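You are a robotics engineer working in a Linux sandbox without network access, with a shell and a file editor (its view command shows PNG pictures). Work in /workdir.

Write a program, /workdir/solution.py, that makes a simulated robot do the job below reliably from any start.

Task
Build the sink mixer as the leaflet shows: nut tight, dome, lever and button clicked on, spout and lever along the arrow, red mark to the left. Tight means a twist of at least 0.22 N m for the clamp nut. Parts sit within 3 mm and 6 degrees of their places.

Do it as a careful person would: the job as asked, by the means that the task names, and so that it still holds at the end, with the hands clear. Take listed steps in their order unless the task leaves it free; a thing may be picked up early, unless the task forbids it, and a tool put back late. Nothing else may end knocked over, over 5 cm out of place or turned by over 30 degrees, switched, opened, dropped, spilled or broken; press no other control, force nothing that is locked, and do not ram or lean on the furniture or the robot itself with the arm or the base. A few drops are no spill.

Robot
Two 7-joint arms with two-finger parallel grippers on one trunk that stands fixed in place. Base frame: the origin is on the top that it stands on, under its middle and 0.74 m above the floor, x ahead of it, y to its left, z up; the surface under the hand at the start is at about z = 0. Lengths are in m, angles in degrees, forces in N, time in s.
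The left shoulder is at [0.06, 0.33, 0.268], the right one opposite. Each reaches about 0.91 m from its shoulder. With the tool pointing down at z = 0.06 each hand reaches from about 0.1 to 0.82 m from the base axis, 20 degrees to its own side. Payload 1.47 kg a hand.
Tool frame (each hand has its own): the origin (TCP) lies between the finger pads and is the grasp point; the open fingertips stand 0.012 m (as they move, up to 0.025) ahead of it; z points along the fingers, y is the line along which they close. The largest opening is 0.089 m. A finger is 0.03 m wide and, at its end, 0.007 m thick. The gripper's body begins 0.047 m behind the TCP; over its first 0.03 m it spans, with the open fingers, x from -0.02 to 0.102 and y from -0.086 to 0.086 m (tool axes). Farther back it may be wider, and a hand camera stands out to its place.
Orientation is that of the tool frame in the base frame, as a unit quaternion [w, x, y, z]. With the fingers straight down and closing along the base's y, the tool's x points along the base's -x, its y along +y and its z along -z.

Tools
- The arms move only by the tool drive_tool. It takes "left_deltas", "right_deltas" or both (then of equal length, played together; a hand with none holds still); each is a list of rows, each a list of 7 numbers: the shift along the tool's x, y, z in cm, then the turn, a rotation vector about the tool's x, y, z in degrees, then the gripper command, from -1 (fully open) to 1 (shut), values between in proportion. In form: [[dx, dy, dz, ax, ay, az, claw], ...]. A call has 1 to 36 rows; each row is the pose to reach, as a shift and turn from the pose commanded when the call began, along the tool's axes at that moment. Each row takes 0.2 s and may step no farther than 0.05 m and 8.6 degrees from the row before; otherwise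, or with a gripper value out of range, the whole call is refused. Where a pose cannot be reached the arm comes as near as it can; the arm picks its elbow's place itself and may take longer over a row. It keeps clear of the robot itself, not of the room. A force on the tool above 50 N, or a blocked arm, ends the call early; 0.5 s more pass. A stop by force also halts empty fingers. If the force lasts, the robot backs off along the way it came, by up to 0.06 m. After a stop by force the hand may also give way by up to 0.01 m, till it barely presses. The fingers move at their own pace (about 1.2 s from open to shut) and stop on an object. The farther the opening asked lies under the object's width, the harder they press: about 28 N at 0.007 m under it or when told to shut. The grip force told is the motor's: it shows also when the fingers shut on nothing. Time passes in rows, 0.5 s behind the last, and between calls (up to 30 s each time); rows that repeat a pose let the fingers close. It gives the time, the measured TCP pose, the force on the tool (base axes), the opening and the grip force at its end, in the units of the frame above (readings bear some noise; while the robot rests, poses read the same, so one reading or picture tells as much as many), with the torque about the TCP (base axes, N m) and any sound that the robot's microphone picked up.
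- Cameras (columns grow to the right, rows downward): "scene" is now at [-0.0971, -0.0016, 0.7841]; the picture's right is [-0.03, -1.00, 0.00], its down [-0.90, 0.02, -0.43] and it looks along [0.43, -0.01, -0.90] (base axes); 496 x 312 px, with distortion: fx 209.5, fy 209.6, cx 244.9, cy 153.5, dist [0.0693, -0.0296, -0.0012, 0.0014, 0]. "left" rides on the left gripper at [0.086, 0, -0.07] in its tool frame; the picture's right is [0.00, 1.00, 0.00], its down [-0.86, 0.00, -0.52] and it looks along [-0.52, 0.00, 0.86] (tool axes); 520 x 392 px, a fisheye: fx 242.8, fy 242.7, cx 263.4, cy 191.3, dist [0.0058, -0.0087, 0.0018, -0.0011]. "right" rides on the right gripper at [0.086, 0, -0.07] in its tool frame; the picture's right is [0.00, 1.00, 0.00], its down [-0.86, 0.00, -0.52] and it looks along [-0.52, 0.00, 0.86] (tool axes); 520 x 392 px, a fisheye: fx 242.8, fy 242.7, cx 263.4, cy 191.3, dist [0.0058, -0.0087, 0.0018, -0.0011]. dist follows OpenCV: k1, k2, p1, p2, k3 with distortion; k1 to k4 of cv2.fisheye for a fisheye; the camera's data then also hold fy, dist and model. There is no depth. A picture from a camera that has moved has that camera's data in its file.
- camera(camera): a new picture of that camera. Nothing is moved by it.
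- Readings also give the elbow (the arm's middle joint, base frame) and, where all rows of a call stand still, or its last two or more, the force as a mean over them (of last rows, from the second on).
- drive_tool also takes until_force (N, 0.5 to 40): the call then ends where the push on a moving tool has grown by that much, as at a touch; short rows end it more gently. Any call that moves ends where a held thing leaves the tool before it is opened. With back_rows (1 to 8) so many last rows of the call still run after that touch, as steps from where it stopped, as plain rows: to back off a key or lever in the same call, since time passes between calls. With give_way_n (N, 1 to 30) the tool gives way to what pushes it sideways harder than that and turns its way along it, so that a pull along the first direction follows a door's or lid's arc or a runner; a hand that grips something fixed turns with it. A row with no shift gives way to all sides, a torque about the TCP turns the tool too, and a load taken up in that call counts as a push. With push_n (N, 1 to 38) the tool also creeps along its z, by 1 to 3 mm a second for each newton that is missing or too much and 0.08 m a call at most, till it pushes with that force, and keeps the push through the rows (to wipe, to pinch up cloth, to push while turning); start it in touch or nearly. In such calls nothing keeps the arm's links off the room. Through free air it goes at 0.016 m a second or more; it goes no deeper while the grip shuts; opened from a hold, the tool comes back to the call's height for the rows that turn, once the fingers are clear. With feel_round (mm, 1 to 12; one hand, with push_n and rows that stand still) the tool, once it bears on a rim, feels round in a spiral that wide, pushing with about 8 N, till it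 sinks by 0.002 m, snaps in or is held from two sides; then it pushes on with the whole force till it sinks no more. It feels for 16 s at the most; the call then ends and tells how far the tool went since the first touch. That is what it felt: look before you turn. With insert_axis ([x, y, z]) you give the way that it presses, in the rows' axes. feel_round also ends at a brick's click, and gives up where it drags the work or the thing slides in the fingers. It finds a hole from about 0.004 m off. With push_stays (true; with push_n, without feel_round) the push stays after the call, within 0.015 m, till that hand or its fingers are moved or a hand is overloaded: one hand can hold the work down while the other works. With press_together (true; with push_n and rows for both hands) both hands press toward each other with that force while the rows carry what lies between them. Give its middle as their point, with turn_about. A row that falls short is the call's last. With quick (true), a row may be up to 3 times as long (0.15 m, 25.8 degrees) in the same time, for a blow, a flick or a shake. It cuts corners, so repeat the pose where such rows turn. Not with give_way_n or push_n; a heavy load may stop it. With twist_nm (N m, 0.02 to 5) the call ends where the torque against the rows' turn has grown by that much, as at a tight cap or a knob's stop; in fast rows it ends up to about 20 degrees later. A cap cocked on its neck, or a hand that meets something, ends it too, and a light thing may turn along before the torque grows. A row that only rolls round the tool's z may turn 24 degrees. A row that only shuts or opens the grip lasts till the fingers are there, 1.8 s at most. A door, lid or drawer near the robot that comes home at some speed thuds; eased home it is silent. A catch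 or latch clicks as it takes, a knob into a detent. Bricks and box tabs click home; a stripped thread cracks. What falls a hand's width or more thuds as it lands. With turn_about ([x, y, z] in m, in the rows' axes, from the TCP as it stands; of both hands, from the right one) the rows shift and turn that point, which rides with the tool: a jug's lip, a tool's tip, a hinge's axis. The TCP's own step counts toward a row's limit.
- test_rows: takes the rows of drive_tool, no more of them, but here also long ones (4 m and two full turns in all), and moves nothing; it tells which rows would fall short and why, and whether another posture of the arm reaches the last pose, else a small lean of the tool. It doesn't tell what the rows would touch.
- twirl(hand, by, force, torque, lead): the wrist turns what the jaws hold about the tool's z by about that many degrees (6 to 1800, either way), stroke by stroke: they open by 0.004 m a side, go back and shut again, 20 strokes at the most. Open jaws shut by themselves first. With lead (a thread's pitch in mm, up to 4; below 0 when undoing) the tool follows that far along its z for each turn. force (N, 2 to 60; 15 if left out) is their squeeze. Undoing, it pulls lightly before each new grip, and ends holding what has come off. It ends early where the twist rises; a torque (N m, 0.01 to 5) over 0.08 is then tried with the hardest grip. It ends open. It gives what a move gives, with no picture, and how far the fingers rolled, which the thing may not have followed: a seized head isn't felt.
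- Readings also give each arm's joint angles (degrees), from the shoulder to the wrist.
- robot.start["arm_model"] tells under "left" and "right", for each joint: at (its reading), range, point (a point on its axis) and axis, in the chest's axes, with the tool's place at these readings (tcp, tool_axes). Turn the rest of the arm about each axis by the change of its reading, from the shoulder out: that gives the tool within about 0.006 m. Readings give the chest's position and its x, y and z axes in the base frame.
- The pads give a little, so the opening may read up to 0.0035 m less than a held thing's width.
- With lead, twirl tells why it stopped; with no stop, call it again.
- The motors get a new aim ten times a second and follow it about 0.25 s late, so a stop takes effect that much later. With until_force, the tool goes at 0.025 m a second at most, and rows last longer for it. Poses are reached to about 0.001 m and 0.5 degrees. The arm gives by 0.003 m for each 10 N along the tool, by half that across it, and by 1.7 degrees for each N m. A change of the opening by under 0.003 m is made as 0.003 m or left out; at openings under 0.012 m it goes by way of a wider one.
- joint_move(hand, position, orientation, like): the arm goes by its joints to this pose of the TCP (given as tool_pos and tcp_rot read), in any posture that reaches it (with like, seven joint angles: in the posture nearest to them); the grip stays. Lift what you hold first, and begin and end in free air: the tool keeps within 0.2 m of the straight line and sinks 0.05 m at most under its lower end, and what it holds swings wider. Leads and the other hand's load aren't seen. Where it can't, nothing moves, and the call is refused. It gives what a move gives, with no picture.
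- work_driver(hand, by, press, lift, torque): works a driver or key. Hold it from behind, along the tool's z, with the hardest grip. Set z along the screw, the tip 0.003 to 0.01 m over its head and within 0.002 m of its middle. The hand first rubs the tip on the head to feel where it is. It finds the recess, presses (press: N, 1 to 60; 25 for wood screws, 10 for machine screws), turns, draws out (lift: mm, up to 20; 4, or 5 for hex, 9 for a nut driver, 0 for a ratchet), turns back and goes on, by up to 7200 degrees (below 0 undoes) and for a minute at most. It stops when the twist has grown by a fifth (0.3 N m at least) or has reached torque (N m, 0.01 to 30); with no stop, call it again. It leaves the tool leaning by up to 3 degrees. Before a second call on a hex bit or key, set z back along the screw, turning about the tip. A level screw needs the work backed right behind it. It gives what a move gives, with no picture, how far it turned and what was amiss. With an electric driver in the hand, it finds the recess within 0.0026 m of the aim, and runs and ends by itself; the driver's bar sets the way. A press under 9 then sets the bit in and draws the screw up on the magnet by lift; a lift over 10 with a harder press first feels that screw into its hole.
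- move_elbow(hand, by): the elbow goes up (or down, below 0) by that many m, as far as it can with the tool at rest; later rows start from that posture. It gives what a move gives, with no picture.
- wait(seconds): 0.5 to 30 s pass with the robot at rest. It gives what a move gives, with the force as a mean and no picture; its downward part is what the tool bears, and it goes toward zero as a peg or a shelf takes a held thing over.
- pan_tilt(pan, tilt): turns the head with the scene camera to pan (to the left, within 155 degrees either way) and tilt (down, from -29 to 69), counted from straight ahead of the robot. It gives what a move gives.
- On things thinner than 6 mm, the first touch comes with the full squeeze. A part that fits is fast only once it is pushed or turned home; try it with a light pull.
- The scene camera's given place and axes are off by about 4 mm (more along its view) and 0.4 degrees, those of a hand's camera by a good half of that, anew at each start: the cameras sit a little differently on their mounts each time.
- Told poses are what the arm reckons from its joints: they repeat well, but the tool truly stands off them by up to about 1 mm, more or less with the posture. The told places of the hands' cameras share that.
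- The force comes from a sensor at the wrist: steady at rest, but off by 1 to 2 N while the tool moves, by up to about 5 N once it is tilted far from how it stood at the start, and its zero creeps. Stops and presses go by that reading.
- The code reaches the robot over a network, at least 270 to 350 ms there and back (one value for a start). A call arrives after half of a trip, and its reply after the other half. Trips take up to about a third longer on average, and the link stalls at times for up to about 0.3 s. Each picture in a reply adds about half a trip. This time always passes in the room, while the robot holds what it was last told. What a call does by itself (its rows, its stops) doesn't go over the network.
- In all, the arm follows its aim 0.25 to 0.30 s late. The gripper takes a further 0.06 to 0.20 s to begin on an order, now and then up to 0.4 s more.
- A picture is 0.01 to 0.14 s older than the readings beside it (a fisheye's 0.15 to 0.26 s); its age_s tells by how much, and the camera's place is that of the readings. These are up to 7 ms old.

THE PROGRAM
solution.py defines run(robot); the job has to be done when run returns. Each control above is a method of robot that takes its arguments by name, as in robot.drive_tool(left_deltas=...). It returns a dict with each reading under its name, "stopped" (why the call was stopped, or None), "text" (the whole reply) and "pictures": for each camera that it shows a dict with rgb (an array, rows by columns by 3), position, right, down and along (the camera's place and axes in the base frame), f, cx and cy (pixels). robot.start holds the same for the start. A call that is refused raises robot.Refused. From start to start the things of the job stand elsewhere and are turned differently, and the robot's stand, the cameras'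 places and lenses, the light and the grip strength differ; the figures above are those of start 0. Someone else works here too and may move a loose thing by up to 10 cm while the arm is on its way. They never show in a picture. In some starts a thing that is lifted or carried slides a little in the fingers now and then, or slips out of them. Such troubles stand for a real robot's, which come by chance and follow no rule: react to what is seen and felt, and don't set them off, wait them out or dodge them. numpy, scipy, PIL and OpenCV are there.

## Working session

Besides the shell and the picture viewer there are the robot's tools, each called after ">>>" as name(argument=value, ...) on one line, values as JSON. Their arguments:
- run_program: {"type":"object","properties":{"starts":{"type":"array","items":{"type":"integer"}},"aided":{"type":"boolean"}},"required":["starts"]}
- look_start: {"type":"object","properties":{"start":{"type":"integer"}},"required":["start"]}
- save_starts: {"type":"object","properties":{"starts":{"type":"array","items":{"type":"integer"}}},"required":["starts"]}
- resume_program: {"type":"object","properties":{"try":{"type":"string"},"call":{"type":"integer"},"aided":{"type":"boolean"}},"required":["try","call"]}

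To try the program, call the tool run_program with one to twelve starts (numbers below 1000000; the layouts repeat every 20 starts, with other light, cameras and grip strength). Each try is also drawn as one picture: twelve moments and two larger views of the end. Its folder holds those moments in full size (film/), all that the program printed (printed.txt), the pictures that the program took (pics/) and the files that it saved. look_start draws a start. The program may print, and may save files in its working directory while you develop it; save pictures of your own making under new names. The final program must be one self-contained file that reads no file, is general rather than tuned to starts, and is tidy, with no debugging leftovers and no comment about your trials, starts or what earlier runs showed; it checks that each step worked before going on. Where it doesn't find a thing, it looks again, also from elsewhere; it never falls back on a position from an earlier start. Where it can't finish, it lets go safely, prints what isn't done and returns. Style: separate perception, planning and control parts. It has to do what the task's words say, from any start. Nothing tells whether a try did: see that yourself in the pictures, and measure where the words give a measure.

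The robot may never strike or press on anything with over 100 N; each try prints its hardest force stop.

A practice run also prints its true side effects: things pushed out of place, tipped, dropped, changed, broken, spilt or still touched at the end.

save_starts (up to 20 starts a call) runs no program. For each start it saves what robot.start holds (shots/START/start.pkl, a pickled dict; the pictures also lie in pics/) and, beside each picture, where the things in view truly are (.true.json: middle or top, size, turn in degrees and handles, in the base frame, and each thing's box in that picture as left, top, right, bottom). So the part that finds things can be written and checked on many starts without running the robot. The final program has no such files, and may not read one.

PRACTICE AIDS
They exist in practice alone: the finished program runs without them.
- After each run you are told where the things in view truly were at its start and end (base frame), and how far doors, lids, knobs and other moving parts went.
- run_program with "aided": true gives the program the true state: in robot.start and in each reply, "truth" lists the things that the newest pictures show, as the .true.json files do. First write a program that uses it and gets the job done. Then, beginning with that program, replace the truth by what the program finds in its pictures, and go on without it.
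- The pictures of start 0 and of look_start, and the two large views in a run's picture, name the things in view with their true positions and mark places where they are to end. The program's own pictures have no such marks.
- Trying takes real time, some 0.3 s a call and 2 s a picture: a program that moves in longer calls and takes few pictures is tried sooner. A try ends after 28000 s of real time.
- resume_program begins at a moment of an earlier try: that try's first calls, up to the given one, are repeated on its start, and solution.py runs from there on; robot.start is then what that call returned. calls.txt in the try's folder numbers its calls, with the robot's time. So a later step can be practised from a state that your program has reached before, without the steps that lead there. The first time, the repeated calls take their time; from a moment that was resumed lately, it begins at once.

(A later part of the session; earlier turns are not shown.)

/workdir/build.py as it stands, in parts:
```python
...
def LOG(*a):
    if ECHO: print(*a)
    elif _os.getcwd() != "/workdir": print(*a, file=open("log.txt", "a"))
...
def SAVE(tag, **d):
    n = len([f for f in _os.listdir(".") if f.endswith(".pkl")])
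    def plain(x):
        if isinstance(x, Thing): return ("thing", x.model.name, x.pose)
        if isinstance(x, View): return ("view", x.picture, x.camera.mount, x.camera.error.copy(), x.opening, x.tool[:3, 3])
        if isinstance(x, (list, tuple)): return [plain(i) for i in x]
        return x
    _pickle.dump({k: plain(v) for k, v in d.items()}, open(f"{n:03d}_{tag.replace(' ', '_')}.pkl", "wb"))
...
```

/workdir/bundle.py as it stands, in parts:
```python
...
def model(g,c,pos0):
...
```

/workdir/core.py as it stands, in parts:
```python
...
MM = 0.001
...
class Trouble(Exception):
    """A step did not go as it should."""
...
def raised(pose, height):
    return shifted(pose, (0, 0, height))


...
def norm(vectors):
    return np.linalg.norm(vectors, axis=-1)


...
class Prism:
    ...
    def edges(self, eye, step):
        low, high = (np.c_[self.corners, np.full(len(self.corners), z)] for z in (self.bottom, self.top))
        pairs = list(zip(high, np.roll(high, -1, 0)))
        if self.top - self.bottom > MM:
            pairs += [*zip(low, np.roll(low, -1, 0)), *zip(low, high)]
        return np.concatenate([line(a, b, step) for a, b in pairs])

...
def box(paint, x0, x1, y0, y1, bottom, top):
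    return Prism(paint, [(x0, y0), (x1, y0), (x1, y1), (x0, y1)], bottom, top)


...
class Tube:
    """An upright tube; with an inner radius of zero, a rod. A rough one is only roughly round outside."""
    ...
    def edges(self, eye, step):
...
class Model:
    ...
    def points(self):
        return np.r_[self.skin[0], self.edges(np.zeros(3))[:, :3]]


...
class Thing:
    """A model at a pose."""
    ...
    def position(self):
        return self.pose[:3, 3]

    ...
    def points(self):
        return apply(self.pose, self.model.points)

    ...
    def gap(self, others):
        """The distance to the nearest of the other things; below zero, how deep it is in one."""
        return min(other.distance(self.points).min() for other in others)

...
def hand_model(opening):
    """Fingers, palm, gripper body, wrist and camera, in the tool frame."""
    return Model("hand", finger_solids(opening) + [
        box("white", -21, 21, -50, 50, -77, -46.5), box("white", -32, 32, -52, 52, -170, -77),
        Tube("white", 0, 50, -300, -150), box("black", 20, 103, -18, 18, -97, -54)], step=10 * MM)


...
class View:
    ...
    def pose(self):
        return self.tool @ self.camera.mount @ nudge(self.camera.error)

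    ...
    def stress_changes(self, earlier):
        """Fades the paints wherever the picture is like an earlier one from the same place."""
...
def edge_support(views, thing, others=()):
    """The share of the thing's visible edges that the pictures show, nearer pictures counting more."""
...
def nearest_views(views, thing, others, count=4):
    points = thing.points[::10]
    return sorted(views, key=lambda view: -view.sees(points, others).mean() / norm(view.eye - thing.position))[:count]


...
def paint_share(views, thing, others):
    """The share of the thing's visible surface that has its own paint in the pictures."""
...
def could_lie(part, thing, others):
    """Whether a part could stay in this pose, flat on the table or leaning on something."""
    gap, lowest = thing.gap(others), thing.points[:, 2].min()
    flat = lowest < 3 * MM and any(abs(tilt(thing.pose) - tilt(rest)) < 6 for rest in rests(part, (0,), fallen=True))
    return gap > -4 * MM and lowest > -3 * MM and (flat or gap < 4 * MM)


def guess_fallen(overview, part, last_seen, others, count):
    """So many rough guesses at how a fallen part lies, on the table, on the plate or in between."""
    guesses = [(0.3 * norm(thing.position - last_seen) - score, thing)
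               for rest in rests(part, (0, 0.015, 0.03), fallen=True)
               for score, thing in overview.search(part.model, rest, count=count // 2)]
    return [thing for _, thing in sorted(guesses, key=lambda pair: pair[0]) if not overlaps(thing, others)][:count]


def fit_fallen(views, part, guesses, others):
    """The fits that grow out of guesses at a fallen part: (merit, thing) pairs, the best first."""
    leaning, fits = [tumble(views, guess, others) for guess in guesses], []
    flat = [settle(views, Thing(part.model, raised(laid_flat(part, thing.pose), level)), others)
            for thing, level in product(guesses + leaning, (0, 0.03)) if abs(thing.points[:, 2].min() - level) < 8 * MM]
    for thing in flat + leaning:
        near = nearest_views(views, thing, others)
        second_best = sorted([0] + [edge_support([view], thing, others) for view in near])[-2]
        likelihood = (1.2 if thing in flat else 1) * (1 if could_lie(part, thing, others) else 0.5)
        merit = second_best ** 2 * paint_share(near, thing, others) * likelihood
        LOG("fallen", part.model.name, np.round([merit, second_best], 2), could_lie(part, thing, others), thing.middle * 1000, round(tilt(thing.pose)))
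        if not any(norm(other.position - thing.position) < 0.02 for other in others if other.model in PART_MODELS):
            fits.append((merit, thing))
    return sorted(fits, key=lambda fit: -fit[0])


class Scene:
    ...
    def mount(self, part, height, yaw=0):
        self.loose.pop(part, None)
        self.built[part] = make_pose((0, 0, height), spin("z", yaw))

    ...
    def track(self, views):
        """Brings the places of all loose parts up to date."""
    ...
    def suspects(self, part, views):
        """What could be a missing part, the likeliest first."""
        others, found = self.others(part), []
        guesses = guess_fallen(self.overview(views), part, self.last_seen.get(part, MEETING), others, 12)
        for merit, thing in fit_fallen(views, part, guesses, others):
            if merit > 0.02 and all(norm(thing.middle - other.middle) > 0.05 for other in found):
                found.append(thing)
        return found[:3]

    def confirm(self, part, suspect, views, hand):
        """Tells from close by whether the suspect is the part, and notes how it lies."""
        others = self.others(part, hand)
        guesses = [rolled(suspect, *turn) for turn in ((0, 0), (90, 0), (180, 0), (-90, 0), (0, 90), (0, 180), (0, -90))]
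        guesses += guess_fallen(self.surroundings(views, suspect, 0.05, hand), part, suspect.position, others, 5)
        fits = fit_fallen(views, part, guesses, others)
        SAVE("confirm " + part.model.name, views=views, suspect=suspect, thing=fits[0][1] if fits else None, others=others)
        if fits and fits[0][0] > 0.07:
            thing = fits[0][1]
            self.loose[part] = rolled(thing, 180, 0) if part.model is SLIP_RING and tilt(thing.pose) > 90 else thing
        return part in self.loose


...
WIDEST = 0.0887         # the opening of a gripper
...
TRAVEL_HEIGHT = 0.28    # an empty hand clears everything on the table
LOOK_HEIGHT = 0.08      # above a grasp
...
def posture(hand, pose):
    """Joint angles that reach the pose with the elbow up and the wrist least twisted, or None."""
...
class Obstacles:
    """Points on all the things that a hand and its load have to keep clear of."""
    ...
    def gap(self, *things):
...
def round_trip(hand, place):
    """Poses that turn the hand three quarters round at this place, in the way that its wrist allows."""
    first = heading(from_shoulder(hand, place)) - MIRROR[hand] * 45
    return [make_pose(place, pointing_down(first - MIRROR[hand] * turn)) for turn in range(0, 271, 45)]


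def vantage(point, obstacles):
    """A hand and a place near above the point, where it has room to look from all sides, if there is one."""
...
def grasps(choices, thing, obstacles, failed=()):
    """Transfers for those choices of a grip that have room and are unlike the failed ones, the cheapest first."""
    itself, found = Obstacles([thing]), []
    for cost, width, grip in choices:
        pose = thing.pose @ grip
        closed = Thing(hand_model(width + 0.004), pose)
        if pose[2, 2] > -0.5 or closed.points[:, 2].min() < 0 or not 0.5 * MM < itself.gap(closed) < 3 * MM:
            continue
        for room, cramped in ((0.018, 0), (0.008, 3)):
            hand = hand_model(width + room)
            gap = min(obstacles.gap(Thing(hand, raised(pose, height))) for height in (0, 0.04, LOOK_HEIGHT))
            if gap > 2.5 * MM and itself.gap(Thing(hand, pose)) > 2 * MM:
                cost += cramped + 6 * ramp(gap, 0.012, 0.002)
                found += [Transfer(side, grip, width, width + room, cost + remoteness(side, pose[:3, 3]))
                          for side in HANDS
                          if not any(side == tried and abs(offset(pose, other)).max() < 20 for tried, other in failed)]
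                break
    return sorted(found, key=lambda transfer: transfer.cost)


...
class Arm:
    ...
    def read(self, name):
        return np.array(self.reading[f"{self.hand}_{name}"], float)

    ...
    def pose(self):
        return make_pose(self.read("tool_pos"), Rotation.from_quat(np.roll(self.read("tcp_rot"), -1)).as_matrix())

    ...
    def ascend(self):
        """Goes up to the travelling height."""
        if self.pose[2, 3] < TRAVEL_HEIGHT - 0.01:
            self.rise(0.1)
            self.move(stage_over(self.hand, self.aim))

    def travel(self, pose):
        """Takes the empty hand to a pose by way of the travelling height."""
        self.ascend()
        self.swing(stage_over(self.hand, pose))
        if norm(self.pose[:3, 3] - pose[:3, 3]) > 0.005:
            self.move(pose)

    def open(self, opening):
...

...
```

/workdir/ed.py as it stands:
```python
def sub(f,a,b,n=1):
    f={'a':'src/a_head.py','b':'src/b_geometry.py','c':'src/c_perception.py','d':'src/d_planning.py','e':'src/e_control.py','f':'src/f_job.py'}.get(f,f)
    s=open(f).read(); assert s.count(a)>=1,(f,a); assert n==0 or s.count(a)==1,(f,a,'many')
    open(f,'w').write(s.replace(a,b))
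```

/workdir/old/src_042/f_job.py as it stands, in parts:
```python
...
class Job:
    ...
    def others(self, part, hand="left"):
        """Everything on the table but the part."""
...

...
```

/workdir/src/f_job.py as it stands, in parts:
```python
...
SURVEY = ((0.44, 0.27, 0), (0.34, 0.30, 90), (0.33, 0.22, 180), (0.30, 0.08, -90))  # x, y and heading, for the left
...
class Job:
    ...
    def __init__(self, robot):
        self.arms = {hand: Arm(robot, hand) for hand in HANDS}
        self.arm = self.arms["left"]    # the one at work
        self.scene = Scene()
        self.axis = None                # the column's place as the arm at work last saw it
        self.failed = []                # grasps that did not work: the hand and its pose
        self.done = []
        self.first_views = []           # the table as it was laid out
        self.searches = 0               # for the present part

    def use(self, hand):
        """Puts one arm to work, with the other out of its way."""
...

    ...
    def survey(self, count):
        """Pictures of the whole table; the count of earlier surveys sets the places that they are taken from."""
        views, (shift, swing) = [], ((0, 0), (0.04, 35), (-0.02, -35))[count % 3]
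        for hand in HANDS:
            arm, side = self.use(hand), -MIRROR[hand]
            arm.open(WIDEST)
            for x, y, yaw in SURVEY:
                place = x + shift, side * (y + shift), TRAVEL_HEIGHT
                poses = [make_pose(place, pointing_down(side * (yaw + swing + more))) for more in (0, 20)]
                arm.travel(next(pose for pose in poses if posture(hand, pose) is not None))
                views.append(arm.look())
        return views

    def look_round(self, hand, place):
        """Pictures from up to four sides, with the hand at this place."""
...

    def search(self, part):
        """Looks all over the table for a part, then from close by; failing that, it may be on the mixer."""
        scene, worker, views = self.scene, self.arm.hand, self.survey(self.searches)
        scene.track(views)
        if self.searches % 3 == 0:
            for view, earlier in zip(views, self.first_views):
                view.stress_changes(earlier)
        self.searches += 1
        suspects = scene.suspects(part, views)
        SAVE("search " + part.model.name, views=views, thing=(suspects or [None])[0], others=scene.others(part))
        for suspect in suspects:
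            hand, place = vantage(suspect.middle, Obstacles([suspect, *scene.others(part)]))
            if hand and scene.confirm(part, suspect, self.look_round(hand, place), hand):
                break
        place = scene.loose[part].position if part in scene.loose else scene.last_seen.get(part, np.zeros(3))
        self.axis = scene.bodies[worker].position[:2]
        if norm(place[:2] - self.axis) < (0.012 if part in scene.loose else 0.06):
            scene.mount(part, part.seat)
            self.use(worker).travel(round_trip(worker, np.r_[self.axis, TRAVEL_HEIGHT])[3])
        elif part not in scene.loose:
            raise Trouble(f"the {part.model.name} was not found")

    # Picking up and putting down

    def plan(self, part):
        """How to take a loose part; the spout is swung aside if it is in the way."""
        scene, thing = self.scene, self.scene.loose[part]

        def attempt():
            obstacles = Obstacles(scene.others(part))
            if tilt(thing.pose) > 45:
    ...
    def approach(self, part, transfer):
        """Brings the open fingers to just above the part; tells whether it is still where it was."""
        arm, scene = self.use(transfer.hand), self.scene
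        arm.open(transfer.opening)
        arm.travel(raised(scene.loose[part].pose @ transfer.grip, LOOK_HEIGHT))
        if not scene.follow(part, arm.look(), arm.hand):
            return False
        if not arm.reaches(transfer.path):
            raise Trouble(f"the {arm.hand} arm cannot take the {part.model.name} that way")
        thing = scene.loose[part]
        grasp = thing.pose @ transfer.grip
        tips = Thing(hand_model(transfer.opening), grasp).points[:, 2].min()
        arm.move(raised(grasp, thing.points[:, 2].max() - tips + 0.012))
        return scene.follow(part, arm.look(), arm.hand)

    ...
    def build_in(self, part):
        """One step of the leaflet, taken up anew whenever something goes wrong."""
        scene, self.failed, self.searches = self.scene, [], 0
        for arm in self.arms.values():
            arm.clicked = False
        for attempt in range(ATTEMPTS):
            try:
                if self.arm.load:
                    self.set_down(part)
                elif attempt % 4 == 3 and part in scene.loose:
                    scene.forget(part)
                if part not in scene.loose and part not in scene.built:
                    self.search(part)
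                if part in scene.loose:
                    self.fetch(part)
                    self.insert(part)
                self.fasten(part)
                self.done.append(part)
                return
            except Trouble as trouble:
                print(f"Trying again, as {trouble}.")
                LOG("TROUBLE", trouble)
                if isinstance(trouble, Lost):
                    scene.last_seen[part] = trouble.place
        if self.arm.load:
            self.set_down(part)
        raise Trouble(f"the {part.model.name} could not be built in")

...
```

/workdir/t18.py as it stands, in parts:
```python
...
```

```bash
cd /workdir; python3 - <<'E'
from ed import sub
sub('b','''        box("white", -21, 21, -50, 50, -77, -46.5), box("white", -32, 32, -52, 52, -170, -77),
        Tube("white", 0, 50, -300, -150), box("black", 20, 103, -18, 18, -97, -54)], step=10 * MM)''','''        box("white", -21, 21, -50, 50, -78, -46.5), Tube("white", 0, 52, -300, -78),
        box("black", 20, 103, -18, 18, -97, -54)], step=10 * MM)''')
sub('b','Fingers, palm, gripper body, wrist and camera','Fingers, palm, wrist and camera')
sub('c','''        near = nearest_views(views, thing, others)
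        second_best = sorted([0] + [edge_support([view], thing, others) for view in near])[-2]
        likelihood = (1.2 if thing in flat else 1) * (1 if could_lie(part, thing, others) else 0.5)
        merit = second_best ** 2 * paint_share(near, thing, others) * likelihood
        LOG("fallen", part.model.name, np.round([merit, second_best], 2),''','''        merit = likeness(views, thing, others) * (1.2 if thing in flat else 1)
        merit *= 1 if could_lie(part, thing, others) else 0.5
        LOG("fallen", part.model.name, np.round(merit, 2),''')
sub('c','''def guess_fallen(''','''def likeness(views, thing, others):
    """How much the pictures look like the thing, going by the two worst of those that have a fair sight of it."""
    views = [view for view in nearest_views(views, thing, others)
             if len(view.edges(thing, others)) > 0.2 * len(thing.model.edges(view.eye))]
    worst = sorted(edge_support([view], thing, others) for view in views)[:2]
    return np.mean(worst) ** 2 * paint_share(views, thing, others) if len(worst) == 2 else 0.0


def guess_fallen(''')
sub('c','if fits and fits[0][0] > 0.07:','if fits and fits[0][0] > 0.045:')
sub('c','if merit > 0.02 and all','if merit > 0.015 and all')
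sub('d','''        if pose[2, 2] > -0.5 or closed.points[:, 2].min() < 0 or not 0.5 * MM < itself.gap(closed) < 3 * MM:
            continue
''','''        if pose[2, 2] > -0.5 or closed.points[:, 2].min() < 0:
            continue
        if itself.gap(closed) < 0.5 * MM or itself.gap(Thing(hand_model(width - 0.006), pose)) > -1.5 * MM:
            continue
''')
sub('e','''    def travel(self, pose):
        """Takes the empty hand to a pose by way of the travelling height."""
        self.ascend()
''','''    def travel(self, pose, opening=None):
        """Takes the hand to a pose by way of the travelling height, where it sets the opening if one is given."""
        self.ascend()
        if opening:
            self.open(opening)
''')
s=open('src/f_job.py').read()
a=s.index('    def search('); b=s.index('    # Picking up and')
s=s[:a]+'''    def search_table(self, part):
        """Looks all over the table for a part, then from close by at what could be it."""
        scene, views = self.scene, self.survey(self.surveys)
        scene.track(views)
        if self.surveys % 3 == 0:
            for view, earlier in zip(views, self.first_views):
                view.stress_changes(earlier)
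        self.surveys += 1
        suspects = scene.suspects(part, views)
        SAVE("search " + part.model.name, views=views, thing=(suspects or [None])[0], others=scene.others(part))
        for suspect in suspects:
            hand, place = vantage(suspect.middle, Obstacles([suspect, *scene.others(part)]))
            if hand and scene.confirm(part, suspect, self.look_round(hand, place), hand):
                return
        raise Trouble(f"the {part.model.name} was not found")

    def search(self, part):
        """Looks for a missing part on the table and, if it was lost over the mixer, by turns on that."""
        scene, hand = self.scene, self.arm.hand
        self.axis, self.searches = scene.bodies[hand].position[:2], self.searches + 1
        if self.searches % 2 and part in scene.last_seen and norm(scene.last_seen[part][:2] - self.axis) < 0.06:
            scene.mount(part, part.seat)
            self.use(hand).travel(round_trip(hand, np.r_[self.axis, TRAVEL_HEIGHT])[2 + self.searches % 3])
        else:
            self.search_table(part)

'''+s[b:]
open('src/f_job.py','w').write(s)
sub('f','''        self.searches = 0               # for the present part
''','''        self.searches = self.surveys = 0    # how often the present part was looked for, and how often on the table
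''')
sub('f','''        scene, self.failed, self.searches = self.scene, [], 0
''','''        scene, self.failed, self.searches, self.surveys = self.scene, [], 0, 0
''')
sub('f','''            arm.open(WIDEST)
            for x, y, yaw in SURVEY:''','''            for x, y, yaw in SURVEY:''')
sub('f','''arm.travel(next(pose for pose in poses if posture(hand, pose) is not None))''','''arm.travel(next(pose for pose in poses if posture(hand, pose) is not None), WIDEST)''')
sub('f','''        arm.open(WIDEST)
        arm.travel(first)
''','''        arm.travel(first, WIDEST)
''')
sub('f','''        arm.open(transfer.opening)
        arm.travel(raised(scene.loose[part].pose @ transfer.grip, LOOK_HEIGHT))
''','''        arm.travel(raised(scene.loose[part].pose @ transfer.grip, LOOK_HEIGHT), transfer.opening)
''')
sub('f','''        arm.open(transfer.opening)
        arm.travel(raised(transfer.path[0], 0.05))
''','''        arm.travel(raised(transfer.path[0], 0.05), transfer.opening)
''')
E
python3 build.py; cat t_plan.py | head -30; (python3 t18.py 'runs/052_start521' runs/052_start512 > /tmp/o1 & python3 t18.py runs/052_start534  > /tmp/o2; wait; cat /tmp/o1 /tmp/o2 | sed 's/  */ /g')
```

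```text
from dv import *
import time,core,sys
BOD={0:(360,50),1:(360,-50),2:(360,50),3:(310,-50),5:(360,0),6:(310,-50),7:(360,-100),9:(360,0),12:(360,-50),13:(310,50),16:(360,-50),19:(360,100),4:(360,0)}
for d in SURV[:13]:
    n=int(d.split('start')[1])%20; TT=truth_of(d); T=[t for t in map(true_thing,TT) if t]
    body=Thing(BODY,at(BOD[n][0]/1000,BOD[n][1]/1000,0,180))
    t=[t for t in TT if t['name']=='mixer leaflet'][0]; a=at(*t['centre'][:2],0,t['yaw']+90)
    leaf=Thing(LEAFLET,a@make_pose((-0.0965,0,0),spin('x',90)))
    fixed=[body,Thing(PLATE_TABS,body.pose),leaf,find_rest([t for t in T if t.model is SLIP_RING]),*ROBOT_FIXTURES]
    out=f'{n:2d}'; t0=time.time()
    for part in PARTS:
        th=[t for t in T if t.model is part.model][0]; T.remove(th)
        ob=Obstacles(T+fixed); goal=raised(body.pose,max(part.seat,0.12) if part.slides else part.seat)
        p=plan_transfer(part,th,goal,ob,())
        if p is None: out+=f' |{part.model.name[:4]} NONE'
        else:
            g=th.pose@p.grip
            out+=f" |{part.model.name[:4]} {p.hand[0]} y{heading(-p.grip[:,0]):.0f} l{np.degrees(np.arcsin(-g[2,0])):.0f} t{p.turn:.0f}{' n' if p.opening<p.width+0.01 else ''} c{p.cost:.0f}"
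        fixed.append(Thing(part.model,raised(body.pose,part.home)))
    print(out,f'{time.time()-t0:.0f}s',flush=True)
521/003 | base r | 0.24 [206. -75. 5.] t0 | 24
521/017 | spout | 0.16 [417. 98. 39.] t9 | 0.06 [383. 53. 47.] t9 | 47
521/026 | slip r | 0.56 [298. 12. 33.] t0 | 17
521/041 | nut | 0.24 [ 266. -300. 10.] t0 | 27
521/057 | lever | 0.13 [ 425. -228. 19.] t90 | 0.03 [ 475. -223. 19.] t89 | 46
521/071 | button | 0.16 [ 494. -412. 5.] t175 | 0.15 [360. -31. 42.] t132 | 0.03 [ 583. -245. 41.] t174 | 25
512/003 | base r | 0.20 [274. -35. 35.] t180 | 23
512/032 | nut | 0.55 [ 319. -209. 10.] t0 | 29
512/042 | dome | 0.03 [363. -33. 46.] t16 | 21
534/003 | base r | 0.19 [432. 336. 6.] t174 | 22
534/020 | slip r | 0.46 [402. 67. 33.] t179 | 14
534/029 | spout | 0.17 [458. 166. 24.] t0 | 0.03 [455. 111. 36.] t153 | 48
534/054 | nut | 0.37 [ 415. -265. 10.] t0 | 28
534/064 | dome | 0.21 [215. -35. 9.] t0 | 0.02 [568. 180. 23.] t41 | 25
534/082 | lever | 0.19 [ 500. -125. 10.] t180 | 47
534/096 | button | 0.34 [ 390. -184. 7.] t180 | 0.10 [371. 19. 40.] t123 | 0.04 [ 577. -149. 40.] t133 | 25
```

```bash
cd /workdir && ls && python3 build.py sol && wc -l solution.py && cat t_plan.py && cat build.py
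```

```text
000_search_spout.pkl
D0.npy
__pycache__
build.py
bundle.py
bundle2.py
cam.py
core.py
dv.py
e1.py
ed.py
edge.py
exp.py
ik.py
kin.py
kin0.py
lg.sh
meas.py
mont.py
old
pics
runs
sh.py
shf.py
shots
solution.py
src
start0
t1.py
t10.py
t11.py
t12.py
t13.py
t14.py
t15.py
t16.py
t17.py
t18.py
t19.py
t2.py
t20.py
t3.py
t4.py
t5.py
t6.py
t7.py
t8.py
t9.py
t_aim.py
t_b2.py
t_b3.py
t_body.py
t_bundle.py
t_close.py
t_dims.py
t_leaf.py
t_parts.py
t_plan.py
t_probe.py
t_scale.py
t_show.py
t_truth.py
v
x.sh
x1.py
x2.py
x3.py
x4.py
x5.py
xlib.py
2019 solution.py
from dv import *
import time,core,sys
BOD={0:(360,50),1:(360,-50),2:(360,50),3:(310,-50),5:(360,0),6:(310,-50),7:(360,-100),9:(360,0),12:(360,-50),13:(310,50),16:(360,-50),19:(360,100),4:(360,0)}
for d in SURV[:13]:
    n=int(d.split('start')[1])%20; TT=truth_of(d); T=[t for t in map(true_thing,TT) if t]
    body=Thing(BODY,at(BOD[n][0]/1000,BOD[n][1]/1000,0,180))
    t=[t for t in TT if t['name']=='mixer leaflet'][0]; a=at(*t['centre'][:2],0,t['yaw']+90)
    leaf=Thing(LEAFLET,a@make_pose((-0.0965,0,0),spin('x',90)))
    fixed=[body,Thing(PLATE_TABS,body.pose),leaf,find_rest([t for t in T if t.model is SLIP_RING]),*ROBOT_FIXTURES]
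    out=f'{n:2d}'; t0=time.time()
    for part in PARTS:
        th=[t for t in T if t.model is part.model][0]; T.remove(th)
        ob=Obstacles(T+fixed); goal=raised(body.pose,max(part.seat,0.12) if part.slides else part.seat)
        p=plan_transfer(part,th,goal,ob,())
        if p is None: out+=f' |{part.model.name[:4]} NONE'
        else:
            g=th.pose@p.grip
            out+=f" |{part.model.name[:4]} {p.hand[0]} y{heading(-p.grip[:,0]):.0f} l{np.degrees(np.arcsin(-g[2,0])):.0f} t{p.turn:.0f}{' n' if p.opening<p.width+0.01 else ''} c{p.cost:.0f}"
        fixed.append(Thing(part.model,raised(body.pose,part.home)))
    print(out,f'{time.time()-t0:.0f}s',flush=True)
"""python3 build.py [final]: joins src/*.py; 'final' drops the LOG/SAVE lines."""
import glob,sys,re
src=''.join(open(f).read() for f in sorted(glob.glob('/workdir/src/*.py'))).rstrip()+'\n'
DEV='''
import os as _os, pickle as _pickle
np.set_printoptions(precision=2, suppress=True, linewidth=200)
ECHO = False
PROBING = False
def LOG(*a):
    if ECHO: print(*a)
    elif _os.getcwd() != "/workdir": print(*a, file=open("log.txt", "a"))
def PROBE(job, arm, part):
    if part.model in (BASE_RING, NUT, DOME, BUTTON) or not PROBING: return
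    mid = raised(arm.aim, 0.0015); arm.move(mid); flat = spin("z", heading(arm.aim[:, 0])); res = []
    f0 = arm.read("wrist_force")
    for d in ((1, 0), (-1, 0), (0, 1), (0, -1)):
        arm.move(shifted(mid, flat @ np.r_[d, 0] * 0.0016))
        res.append(np.r_[(flat.T @ np.r_[arm.carried.position[:2] - job.axis, 0])[:2] * 1000, (flat.T @ (arm.read("wrist_force") - f0))[:2]])
    arm.move(mid, raised(mid, -0.0015))
    LOG("PROBE", part.model.name, "x", res[0][[0, 2]], res[1][[0, 2]], "y", res[2][[1, 3]], res[3][[1, 3]], "centre", round((res[0][0] + res[1][0]) / 2, 2), round((res[2][1] + res[3][1]) / 2, 2))
def SAVE(tag, **d):
    n = len([f for f in _os.listdir(".") if f.endswith(".pkl")])
    def plain(x):
        if isinstance(x, Thing): return ("thing", x.model.name, x.pose)
        if isinstance(x, View): return ("view", x.picture, x.camera.mount, x.camera.error.copy(), x.opening, x.tool[:3, 3])
        if isinstance(x, (list, tuple)): return [plain(i) for i in x]
        return x
    _pickle.dump({k: plain(v) for k, v in d.items()}, open(f"{n:03d}_{tag.replace(' ', '_')}.pkl", "wb"))
'''
if 'final' in sys.argv:
    out=''.join(l for l in src.splitlines(True) if not re.match(r'\s*(LOG|SAVE)\(',l) and '# dev' not in l)
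    open('/workdir/solution.py','w').write(out)
else:
    out=src.replace('\nMM = 0.001\n',DEV+'\nMM = 0.001\n',1)
    open('/workdir/core.py','w').write(out)
    if 'sol' in sys.argv: open('/workdir/solution.py','w').write(out)
```

```bash
cd /workdir && cat src/a_head.py src/b_geometry.py
```

```text
"""Builds the sink mixer of the leaflet with two arms and their hand cameras.

Geometry     poses, simple solids, and the models of the parts and of the hand
Perception   finds and measures those models in the hand cameras' pictures
Planning     arm postures, grasps and paths
Control      moves that are checked by force, sound and sight
The job      the leaflet's steps, one after the other

Poses are 4 x 4 matrices in the base frame. Lengths are in metres, angles in degrees;
only the models are written in millimetres.
"""
from contextlib import suppress
from dataclasses import dataclass, field, replace
from functools import cache, cached_property
from itertools import product

import cv2
import numpy as np
from scipy.spatial.distance import cdist
from scipy.spatial.transform import Rotation

MM = 0.001
HANDS = ("left", "right")


class Trouble(Exception):
    """A step did not go as it should."""


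class Refusal(Trouble):
    """The robot refused a call."""


class Lost(Trouble):
    """A part is no longer where it should be; place is where it was last."""

    def __init__(self, message, place):
        super().__init__(message)
        self.place = place


# ======================================================================================
# Geometry
# ======================================================================================

def spin(axis, degrees):
    """The rotation matrix about a named axis; for an array of angles, a stack of them."""
    angle = np.radians(np.asarray(degrees, float))
    i, j = {"x": (1, 2), "y": (2, 0), "z": (0, 1)}[axis]
    matrix = np.zeros(angle.shape + (3, 3))
    matrix[..., 3 - i - j, 3 - i - j] = 1
    matrix[..., i, i] = matrix[..., j, j] = np.cos(angle)
    matrix[..., j, i], matrix[..., i, j] = np.sin(angle), -np.sin(angle)
    return matrix


def make_pose(position=(0, 0, 0), axes=np.eye(3)):
    pose = np.eye(4)
    pose[:3, :3], pose[:3, 3] = axes, position
    return pose


def nudge(change):
    """The pose for a shift in millimetres followed by a rotation vector in degrees."""
    change = np.asarray(change, float)
    return make_pose(change[:3] * MM, cv2.Rodrigues(np.radians(change[3:]))[0])


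def offset(pose, other):
    """The change, as nudge takes it, that leads from one pose to the other."""
    step = invert(pose) @ other
    return np.r_[step[:3, 3] / MM, Rotation.from_matrix(step[:3, :3]).as_rotvec(degrees=True)]


def invert(pose):
    return make_pose(-pose[:3, :3].T @ pose[:3, 3], pose[:3, :3].T)


def apply(pose, points):
    """The points in the pose's parent frame; for a stack of poses, a stack of them."""
    shift = pose[:3, 3] if pose.ndim == 2 else pose[:, None, :3, 3]
    return points @ np.swapaxes(pose[..., :3, :3], -1, -2) + shift


def shifted(pose, shift):
    return make_pose(shift) @ pose


def raised(pose, height):
    return shifted(pose, (0, 0, height))


def turned(pose, degrees):
    """The pose turned about the vertical through its origin."""
    return make_pose(pose[:3, 3], spin("z", degrees) @ pose[:3, :3])


def heading(vector):
    return float(np.degrees(np.arctan2(vector[1], vector[0])))


def tilt(pose):
    return float(np.degrees(np.arccos(np.clip(pose[2, 2], -1, 1))))


def wrap(degrees):
    return (np.asarray(degrees) + 180) % 360 - 180


def norm(vectors):
    return np.linalg.norm(vectors, axis=-1)


def unit(vector):
    return vector / norm(vector)


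def ramp(value, low, high):
    return np.clip((value - low) / (high - low), 0, 1)


def spread(low, high, step):
    """Evenly spaced values between two ends, about a step apart."""
    count = max(1, round((high - low) / step))
    return low + (np.arange(count) + 0.5) * (high - low) / count


def line(start, end, step):
    """Rows of a point and the line's direction."""
    length = norm(end - start)
    way = (end - start) / length
    return np.array([[*(start + way * s), *way] for s in spread(0, length, step)])


def circle(radius, height, step):
    """Rows of a point and the circle's direction there."""
    angle = spread(0, 2 * np.pi, min(step / radius, 0.4))
    cos, sin, zero = np.cos(angle), np.sin(angle), 0 * angle
    return np.c_[radius * cos, radius * sin, zero + height, -sin, cos, zero]


def passage(normals, limits, starts, ways):
    """Between which fractions of their ways rays run behind all the given planes."""
    speed = ways @ normals.T + 1e-12
    reach = (limits - starts @ normals.T) / speed
    return np.where(speed < 0, reach, 0).max(1).clip(0), np.where(speed > 0, reach, 1).min(1).clip(None, 1)


class Prism:
    """An upright prism over a convex outline whose corners run anticlockwise."""

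    def __init__(self, paint, corners, bottom, top):
        self.paint, self.bottom, self.top = paint, bottom * MM, top * MM
        self.corners = np.array(corners, float) * MM
        sides = np.roll(self.corners, -1, 0) - self.corners
        outward = np.c_[sides[:, 1], -sides[:, 0]] / norm(sides)[:, None]
        self.normals = np.r_[np.c_[outward, 0 * outward[:, 0]], [[0, 0, 1], [0, 0, -1]]]
        self.limits = np.r_[(outward * self.corners).sum(1), self.top, -self.bottom]

    def distance(self, points):
        return (points @ self.normals.T - self.limits).max(1)

    def blocks(self, starts, ways):
        enter, leave = passage(self.normals, self.limits - 0.2 * MM, starts, ways)
        return enter < leave

    def edges(self, eye, step):
        low, high = (np.c_[self.corners, np.full(len(self.corners), z)] for z in (self.bottom, self.top))
        pairs = list(zip(high, np.roll(high, -1, 0)))
        if self.top - self.bottom > MM:
            pairs += [*zip(low, np.roll(low, -1, 0)), *zip(low, high)]
        return np.concatenate([line(a, b, step) for a, b in pairs])

    def skin(self, step):
        """Rows of a point on the surface and the outward direction there."""
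        (x0, y0), (x1, y1) = self.corners.min(0), self.corners.max(0)
        cap = np.array([[x, y, self.top] for x in spread(x0, x1, step) for y in spread(y0, y1, step)])
        cap = cap[self.distance(cap) < 1e-6]
        faces = [(cap, (0, 0, 1)), (cap - (0, 0, self.top - self.bottom), (0, 0, -1))]
        for a, b, normal in zip(self.corners, np.roll(self.corners, -1, 0), self.normals):
            faces += [(line(np.r_[a, z], np.r_[b, z], step)[:, :3], normal)
                      for z in spread(self.bottom, self.top, step)]
        return np.concatenate([np.c_[points, np.tile(normal, (len(points), 1))] for points, normal in faces])


def box(paint, x0, x1, y0, y1, bottom, top):
    return Prism(paint, [(x0, y0), (x1, y0), (x1, y1), (x0, y1)], bottom, top)


def fan(paint, radius, angles, bottom, top):
    angles = np.radians(angles)
    return Prism(paint, radius * np.c_[np.cos(angles), np.sin(angles)], bottom, top)


class Tube:
    """An upright tube; with an inner radius of zero, a rod. A rough one is only roughly round outside."""

    def __init__(self, paint, inner, outer, bottom, top, x=0, rough=False):
        self.paint, self.centre, self.rough = paint, np.array([x, 0, 0]) * MM, rough
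        self.inner, self.outer, self.bottom, self.top = inner * MM, outer * MM, bottom * MM, top * MM

    def distance(self, points):
        radius, z = norm((points - self.centre)[:, :2]), points[:, 2]
        bore = self.inner - radius if self.inner else radius - self.outer
        return np.max([radius - self.outer, bore, z - self.top, self.bottom - z], 0)

    def blocks(self, starts, ways):
        slab = np.array([[0, 0, 1.0], [0, 0, -1.0]]), np.array([self.top, -self.bottom]) - 0.2 * MM
        enter, leave = passage(*slab, starts, ways)
        start, way = (starts - self.centre)[:, :2], ways[:, :2]
        nearest = np.clip(-(start * way).sum(1) / ((way * way).sum(1) + 1e-12), enter, leave)
        near, first, last = (norm(start + way * t[:, None]) for t in (nearest, enter, leave))
        return (enter < leave) & (near < self.outer - 0.2 * MM) & (np.maximum(first, last) > self.inner + 0.2 * MM)

    def edges(self, eye, step):
        radii = [self.inner] if self.rough else [self.inner, self.outer]
        rows = [circle(r, z, step) for r in radii if r for z in (self.bottom, self.top)]
        towards = (eye - self.centre)[:2]
        if self.top - self.bottom > 4 * MM and norm(towards) > self.outer and not self.rough:
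            half = np.degrees(np.arccos(self.outer / norm(towards)))
            for angle in heading(towards) + np.array([half, -half]):
                foot = spin("z", angle)[:, 0] * self.outer
                rows.append(line(foot + (0, 0, self.bottom), foot + (0, 0, self.top), step))
        return np.concatenate(rows) + np.r_[self.centre, 0, 0, 0]

    def skin(self, step):
        rows = []
        for r in spread(self.inner, self.outer, step):
            for z, up in ((self.top, 1), (self.bottom, -1)):
                rows.append(circle(r, z, step) * (1, 1, 1, 0, 0, 0) + (0, 0, 0, 0, 0, up))
        for z in spread(self.bottom, self.top, step):
            points = circle(self.outer, z, step)[:, :3]
            rows.append(np.c_[points, points * (1, 1, 0) / self.outer])
        return np.concatenate(rows) + np.r_[self.centre, 0, 0, 0]


@dataclass(eq=False)
class Model:
    """A rigid thing made of solids; step is the spacing of the samples taken on it."""
    name: str
    solids: list
    step: float = 2.5 * MM
    round: bool = False

    def distance(self, points):
        return np.min([solid.distance(points) for solid in self.solids], 0)

    def edges(self, eye):
        """Creases and outlines, without the seams between solids of one paint."""
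        rows = []
        for solid in self.solids:
            edges = solid.edges(eye, self.step)
            for other in self.solids:
                if other is not solid and other.paint == solid.paint:
                    edges = edges[other.distance(edges[:, :3]) > 0.1 * MM]
            rows.append(edges)
        return np.concatenate(rows)

    @cached_property
    def skin(self):
        """Surface points, their outward directions and their paints."""
        rows = [solid.skin(1.5 * self.step) for solid in self.solids]
        paints = np.concatenate([[solid.paint] * len(r) for solid, r in zip(self.solids, rows)])
        rows = np.concatenate(rows)
        outside = self.distance(rows[:, :3] + 0.1 * MM * rows[:, 3:]) > 0
        return rows[outside, :3], rows[outside, 3:], paints[outside]

    @cached_property
    def points(self):
        return np.r_[self.skin[0], self.edges(np.zeros(3))[:, :3]]


@dataclass(eq=False)
class Thing:
    """A model at a pose."""
    model: Model
    pose: np.ndarray

    @property
    def position(self):
        return self.pose[:3, 3]

    @property
    def points(self):
        return apply(self.pose, self.model.points)

    @property
    def middle(self):
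        return self.points.mean(0)

    @property
    def has_heading(self):
        """Whether a turn about the vertical makes a difference."""
        return not self.model.round or abs(self.pose[2, 2]) < 0.99

    def gap(self, others):
        """The distance to the nearest of the other things; below zero, how deep it is in one."""
        return min(other.distance(self.points).min() for other in others)

    def distance(self, points):
        return self.model.distance(apply(invert(self.pose), points))

    def hides(self, points, eye):
        back = invert(self.pose)
        starts = apply(back, points)
        ways = apply(back, eye) - starts
        return np.any([solid.blocks(starts, ways) for solid in self.model.solids], 0)


# Each model stands on its z = 0 and has the arrow's direction, once built in, as its x.
BODY = Model("body", [
    box("plate", -69.5, 99.7, -99.6, 99.6, 0.5, 28.7),
    box("cream", 37.5, 71, -5, 5, 29.5, 30),
    Prism("cream", [(71, -14.6), (95, 0), (71, 14.6)], 29.5, 30),
    Tube("chrome", 0, 24, 29.5, 82.2),
    Tube("brass", 0, 20.35, 82.2, 116),
    Tube("brass", 17.8, 20.35, 116, 145)], step=4 * MM)
PLATE_TABS = Model("tabs", [box("chrome", 1, 29, y, y + 18, 0, 6) for y in (100, -118)])
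RING_REST = Model("ring rest", [box("wood", -90, 90, -35, 35, 0, 10), box("wood", -70, 70, -20, 20, 10, 13)])
LEAFLET = Model("leaflet", [Prism("white", [(0, 0), (193, 0), (193, 265)], -210, 210)], step=6 * MM)
LEAFLET_FOOT = Model("leaflet foot", [box("white", 0, 12, -210, 210, 0, 6)], step=4 * MM)
BASE_RING = Model("base ring", [Tube("chrome", 24.3, 29, 0, 7.5), Tube("chrome", 24.3, 27.1, 7.5, 9.9)], round=True)
SLIP_RING = Model("slip ring", [Tube("white", 21.1, 25.05, 0, 5)], round=True)
SPOUT = Model("spout", [
    Tube("chrome", 21.15, 25.05, 0, 42),
    box("chrome", 22, 172, -11.7, 11.7, 22, 37.7),
    Tube("chrome", 0, 9.5, 0, 22, x=158)], step=3 * MM)
CARTRIDGE = Model("cartridge", [
    Tube("blue", 0, 17.2, 0.8, 32.4),
    Tube("white", 0, 11.9, 32.4, 54),
    box("brass", -4.7, 4.7, -4.7, 4.7, 54, 66),
    box("red", 17, 20.2, -2.7, 2.7, 24.7, 32.4)], step=2 * MM)
NUT = Model("nut", [
    Tube("brass", 20.8, 24.85, 0.2, 12),
    Tube("brass", 12.45, 21, 11.7, 22, rough=True)], round=True)
DOME = Model("dome", [
    Tube("chrome", 22, 24.6, 0.6, 12.7),
    Tube("chrome", 12.6, 21, 11.4, 17, rough=True)], round=True)
LEVER = Model("lever", [
    Tube("chrome", 0, 22, 0, 20.5),
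    Tube("chrome", 9.2, 22, 20.5, 26.2),
    box("chrome", 20, 104, -8.1, 8.1, 18, 25.4)])
BUTTON = Model("button", [
    Tube("black", 0, 7.7, 0.8, 15.2),
    fan("red", 7, np.linspace(180, 360, 19), 15.2, 16),
    fan("blue", 7, np.linspace(0, 180, 19), 15.2, 16)], step=1.2 * MM)


def fingertip(opening):
    """How far the fingertips stand ahead of the TCP; they swing on parallel links."""
    return float(np.sqrt(0.055 ** 2 - (opening / 2 - 0.0089) ** 2) - 0.0298)


def finger_solids(opening):
    """Pads, their backs and their links, in the tool frame."""
    gap, tip = opening / 2 / MM, fingertip(opening) / MM
    sizes = [(15, gap, gap + 7, tip - 45, tip), (15, gap, gap + 11, tip - 45, tip - 17),
             (17, gap + 2, gap + 21, -60, tip - 42), (18, gap + 2, gap + 40, -60, tip - 55)]
    return [box("black", -x, x, *sorted((side * y0, side * y1)), z0, z1)
            for x, y0, y1, z0, z1 in sizes for side in (1, -1)]


@cache
def hand_model(opening):
    """Fingers, palm, wrist and camera, in the tool frame."""
    return Model("hand", finger_solids(opening) + [
        box("white", -21, 21, -50, 50, -78, -46.5), Tube("white", 0, 52, -300, -78),
        box("black", 20, 103, -18, 18, -97, -54)], step=10 * MM)


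ROBOT_FIXTURES = [
    Thing(Model("arm base", [Tube("white", 0, 66, 0, 330)], step=8 * MM), make_pose((0.06, y, 0))) for y in (0.33, -0.33)
] + [Thing(Model("post", [Tube("black", 0, 60, 0, 60), box("black", -50, 82, -32, 32, 88, 112),
                          Tube("black", 0, 35, 60, 400)], step=5 * MM), np.eye(4))]


@dataclass(frozen=True)
class Hold:
    """A place where an upright part can be held."""
    width: float            # between the pads
    tips: float             # height of the fingertips on the part
    along: float = 0.0      # how far out on its arm; there the pads have to lie along the arm
    cost: float = 0.0


@dataclass(frozen=True)
class Pinch:
    """A place where a fallen part can be held, which leaves room for the other hand's hold."""
    width: float
    height: float           # of the pads' middle on the part
    along: float = 0.0
    across: tuple = None    # the line along which the pads close, unless it is any diameter


@dataclass(frozen=True, eq=False)
class Part:
    """One step of the leaflet. Heights are those of the part's underside above the table."""
    model: Model
    holds: tuple
    seat: float             # where it comes to rest on the mixer
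    home: float             # where it ends once it is fastened
    pinches: tuple = ()
    falls: tuple = ()       # other ways in which it can lie: a roll about x, then a pitch about y
    facing: float = None    # the hand's heading, from the part's, that shows the camera most
    slides: bool = False    # it slides down the column by itself
    press: float = None     # the opening of the fingertips that click it home


PARTS = (
    Part(BASE_RING, (Hold(0.058, 0.001),), 0.030, 0.030, (Pinch(0.058, 0.003),), ((180, 0),), slides=True),
    Part(SLIP_RING, (Hold(0.050, 0.001),), 0.0853, 0.0853, (Pinch(0.050, 0.003),), slides=True),
    Part(SPOUT, (Hold(0.024, 0.016, along=0.06),), 0.0903, 0.0903,
         (Pinch(0.024, 0.03, 0.105, (0, 1, 0)), Pinch(0.016, 0.03, 0.105, (0, 0, 1))),
         ((180, 1.5), (90, 4.4), (-90, 4.4)), facing=0),
    Part(SLIP_RING, (Hold(0.050, 0.001),), 0.1325, 0.1325, (Pinch(0.050, 0.003),), slides=True),
    Part(CARTRIDGE, (Hold(0.0244, 0.037),), 0.116, 0.116, (Pinch(0.035, 0.009),), ((0, -90),), facing=180),
    Part(NUT, (Hold(0.050, 0.003),), 0.145, 0.139, (Pinch(0.050, 0.006),), ((180, 0), (0, -90))),
    Part(DOME, (Hold(0.050, 0.001),), 0.1523, 0.151, (Pinch(0.050, 0.005),), ((180, 0),), press=0.028),
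    Part(LEVER, (Hold(0.044, 0.005), Hold(0.016, 0.009, along=0.043, cost=8)), 0.170, 0.169,
         (Pinch(0.016, 0.022, 0.06, (0, 1, 0)), Pinch(0.008, 0.022, 0.06, (0, 0, 1))),
         ((180, 0), (90, 7.7), (-90, 7.7)), facing=0, press=0.026),
    Part(BUTTON, (Hold(0.016, 0.007), Hold(0.016, 0.009, cost=3)), 0.1905, 0.189,
         (Pinch(0.016, -0.001), Pinch(0.016, -0.009), Pinch(0.016, 0.008)), ((180, 0), (0, -90)), press=0.0))
PART_MODELS = [part.model for part in PARTS]
```

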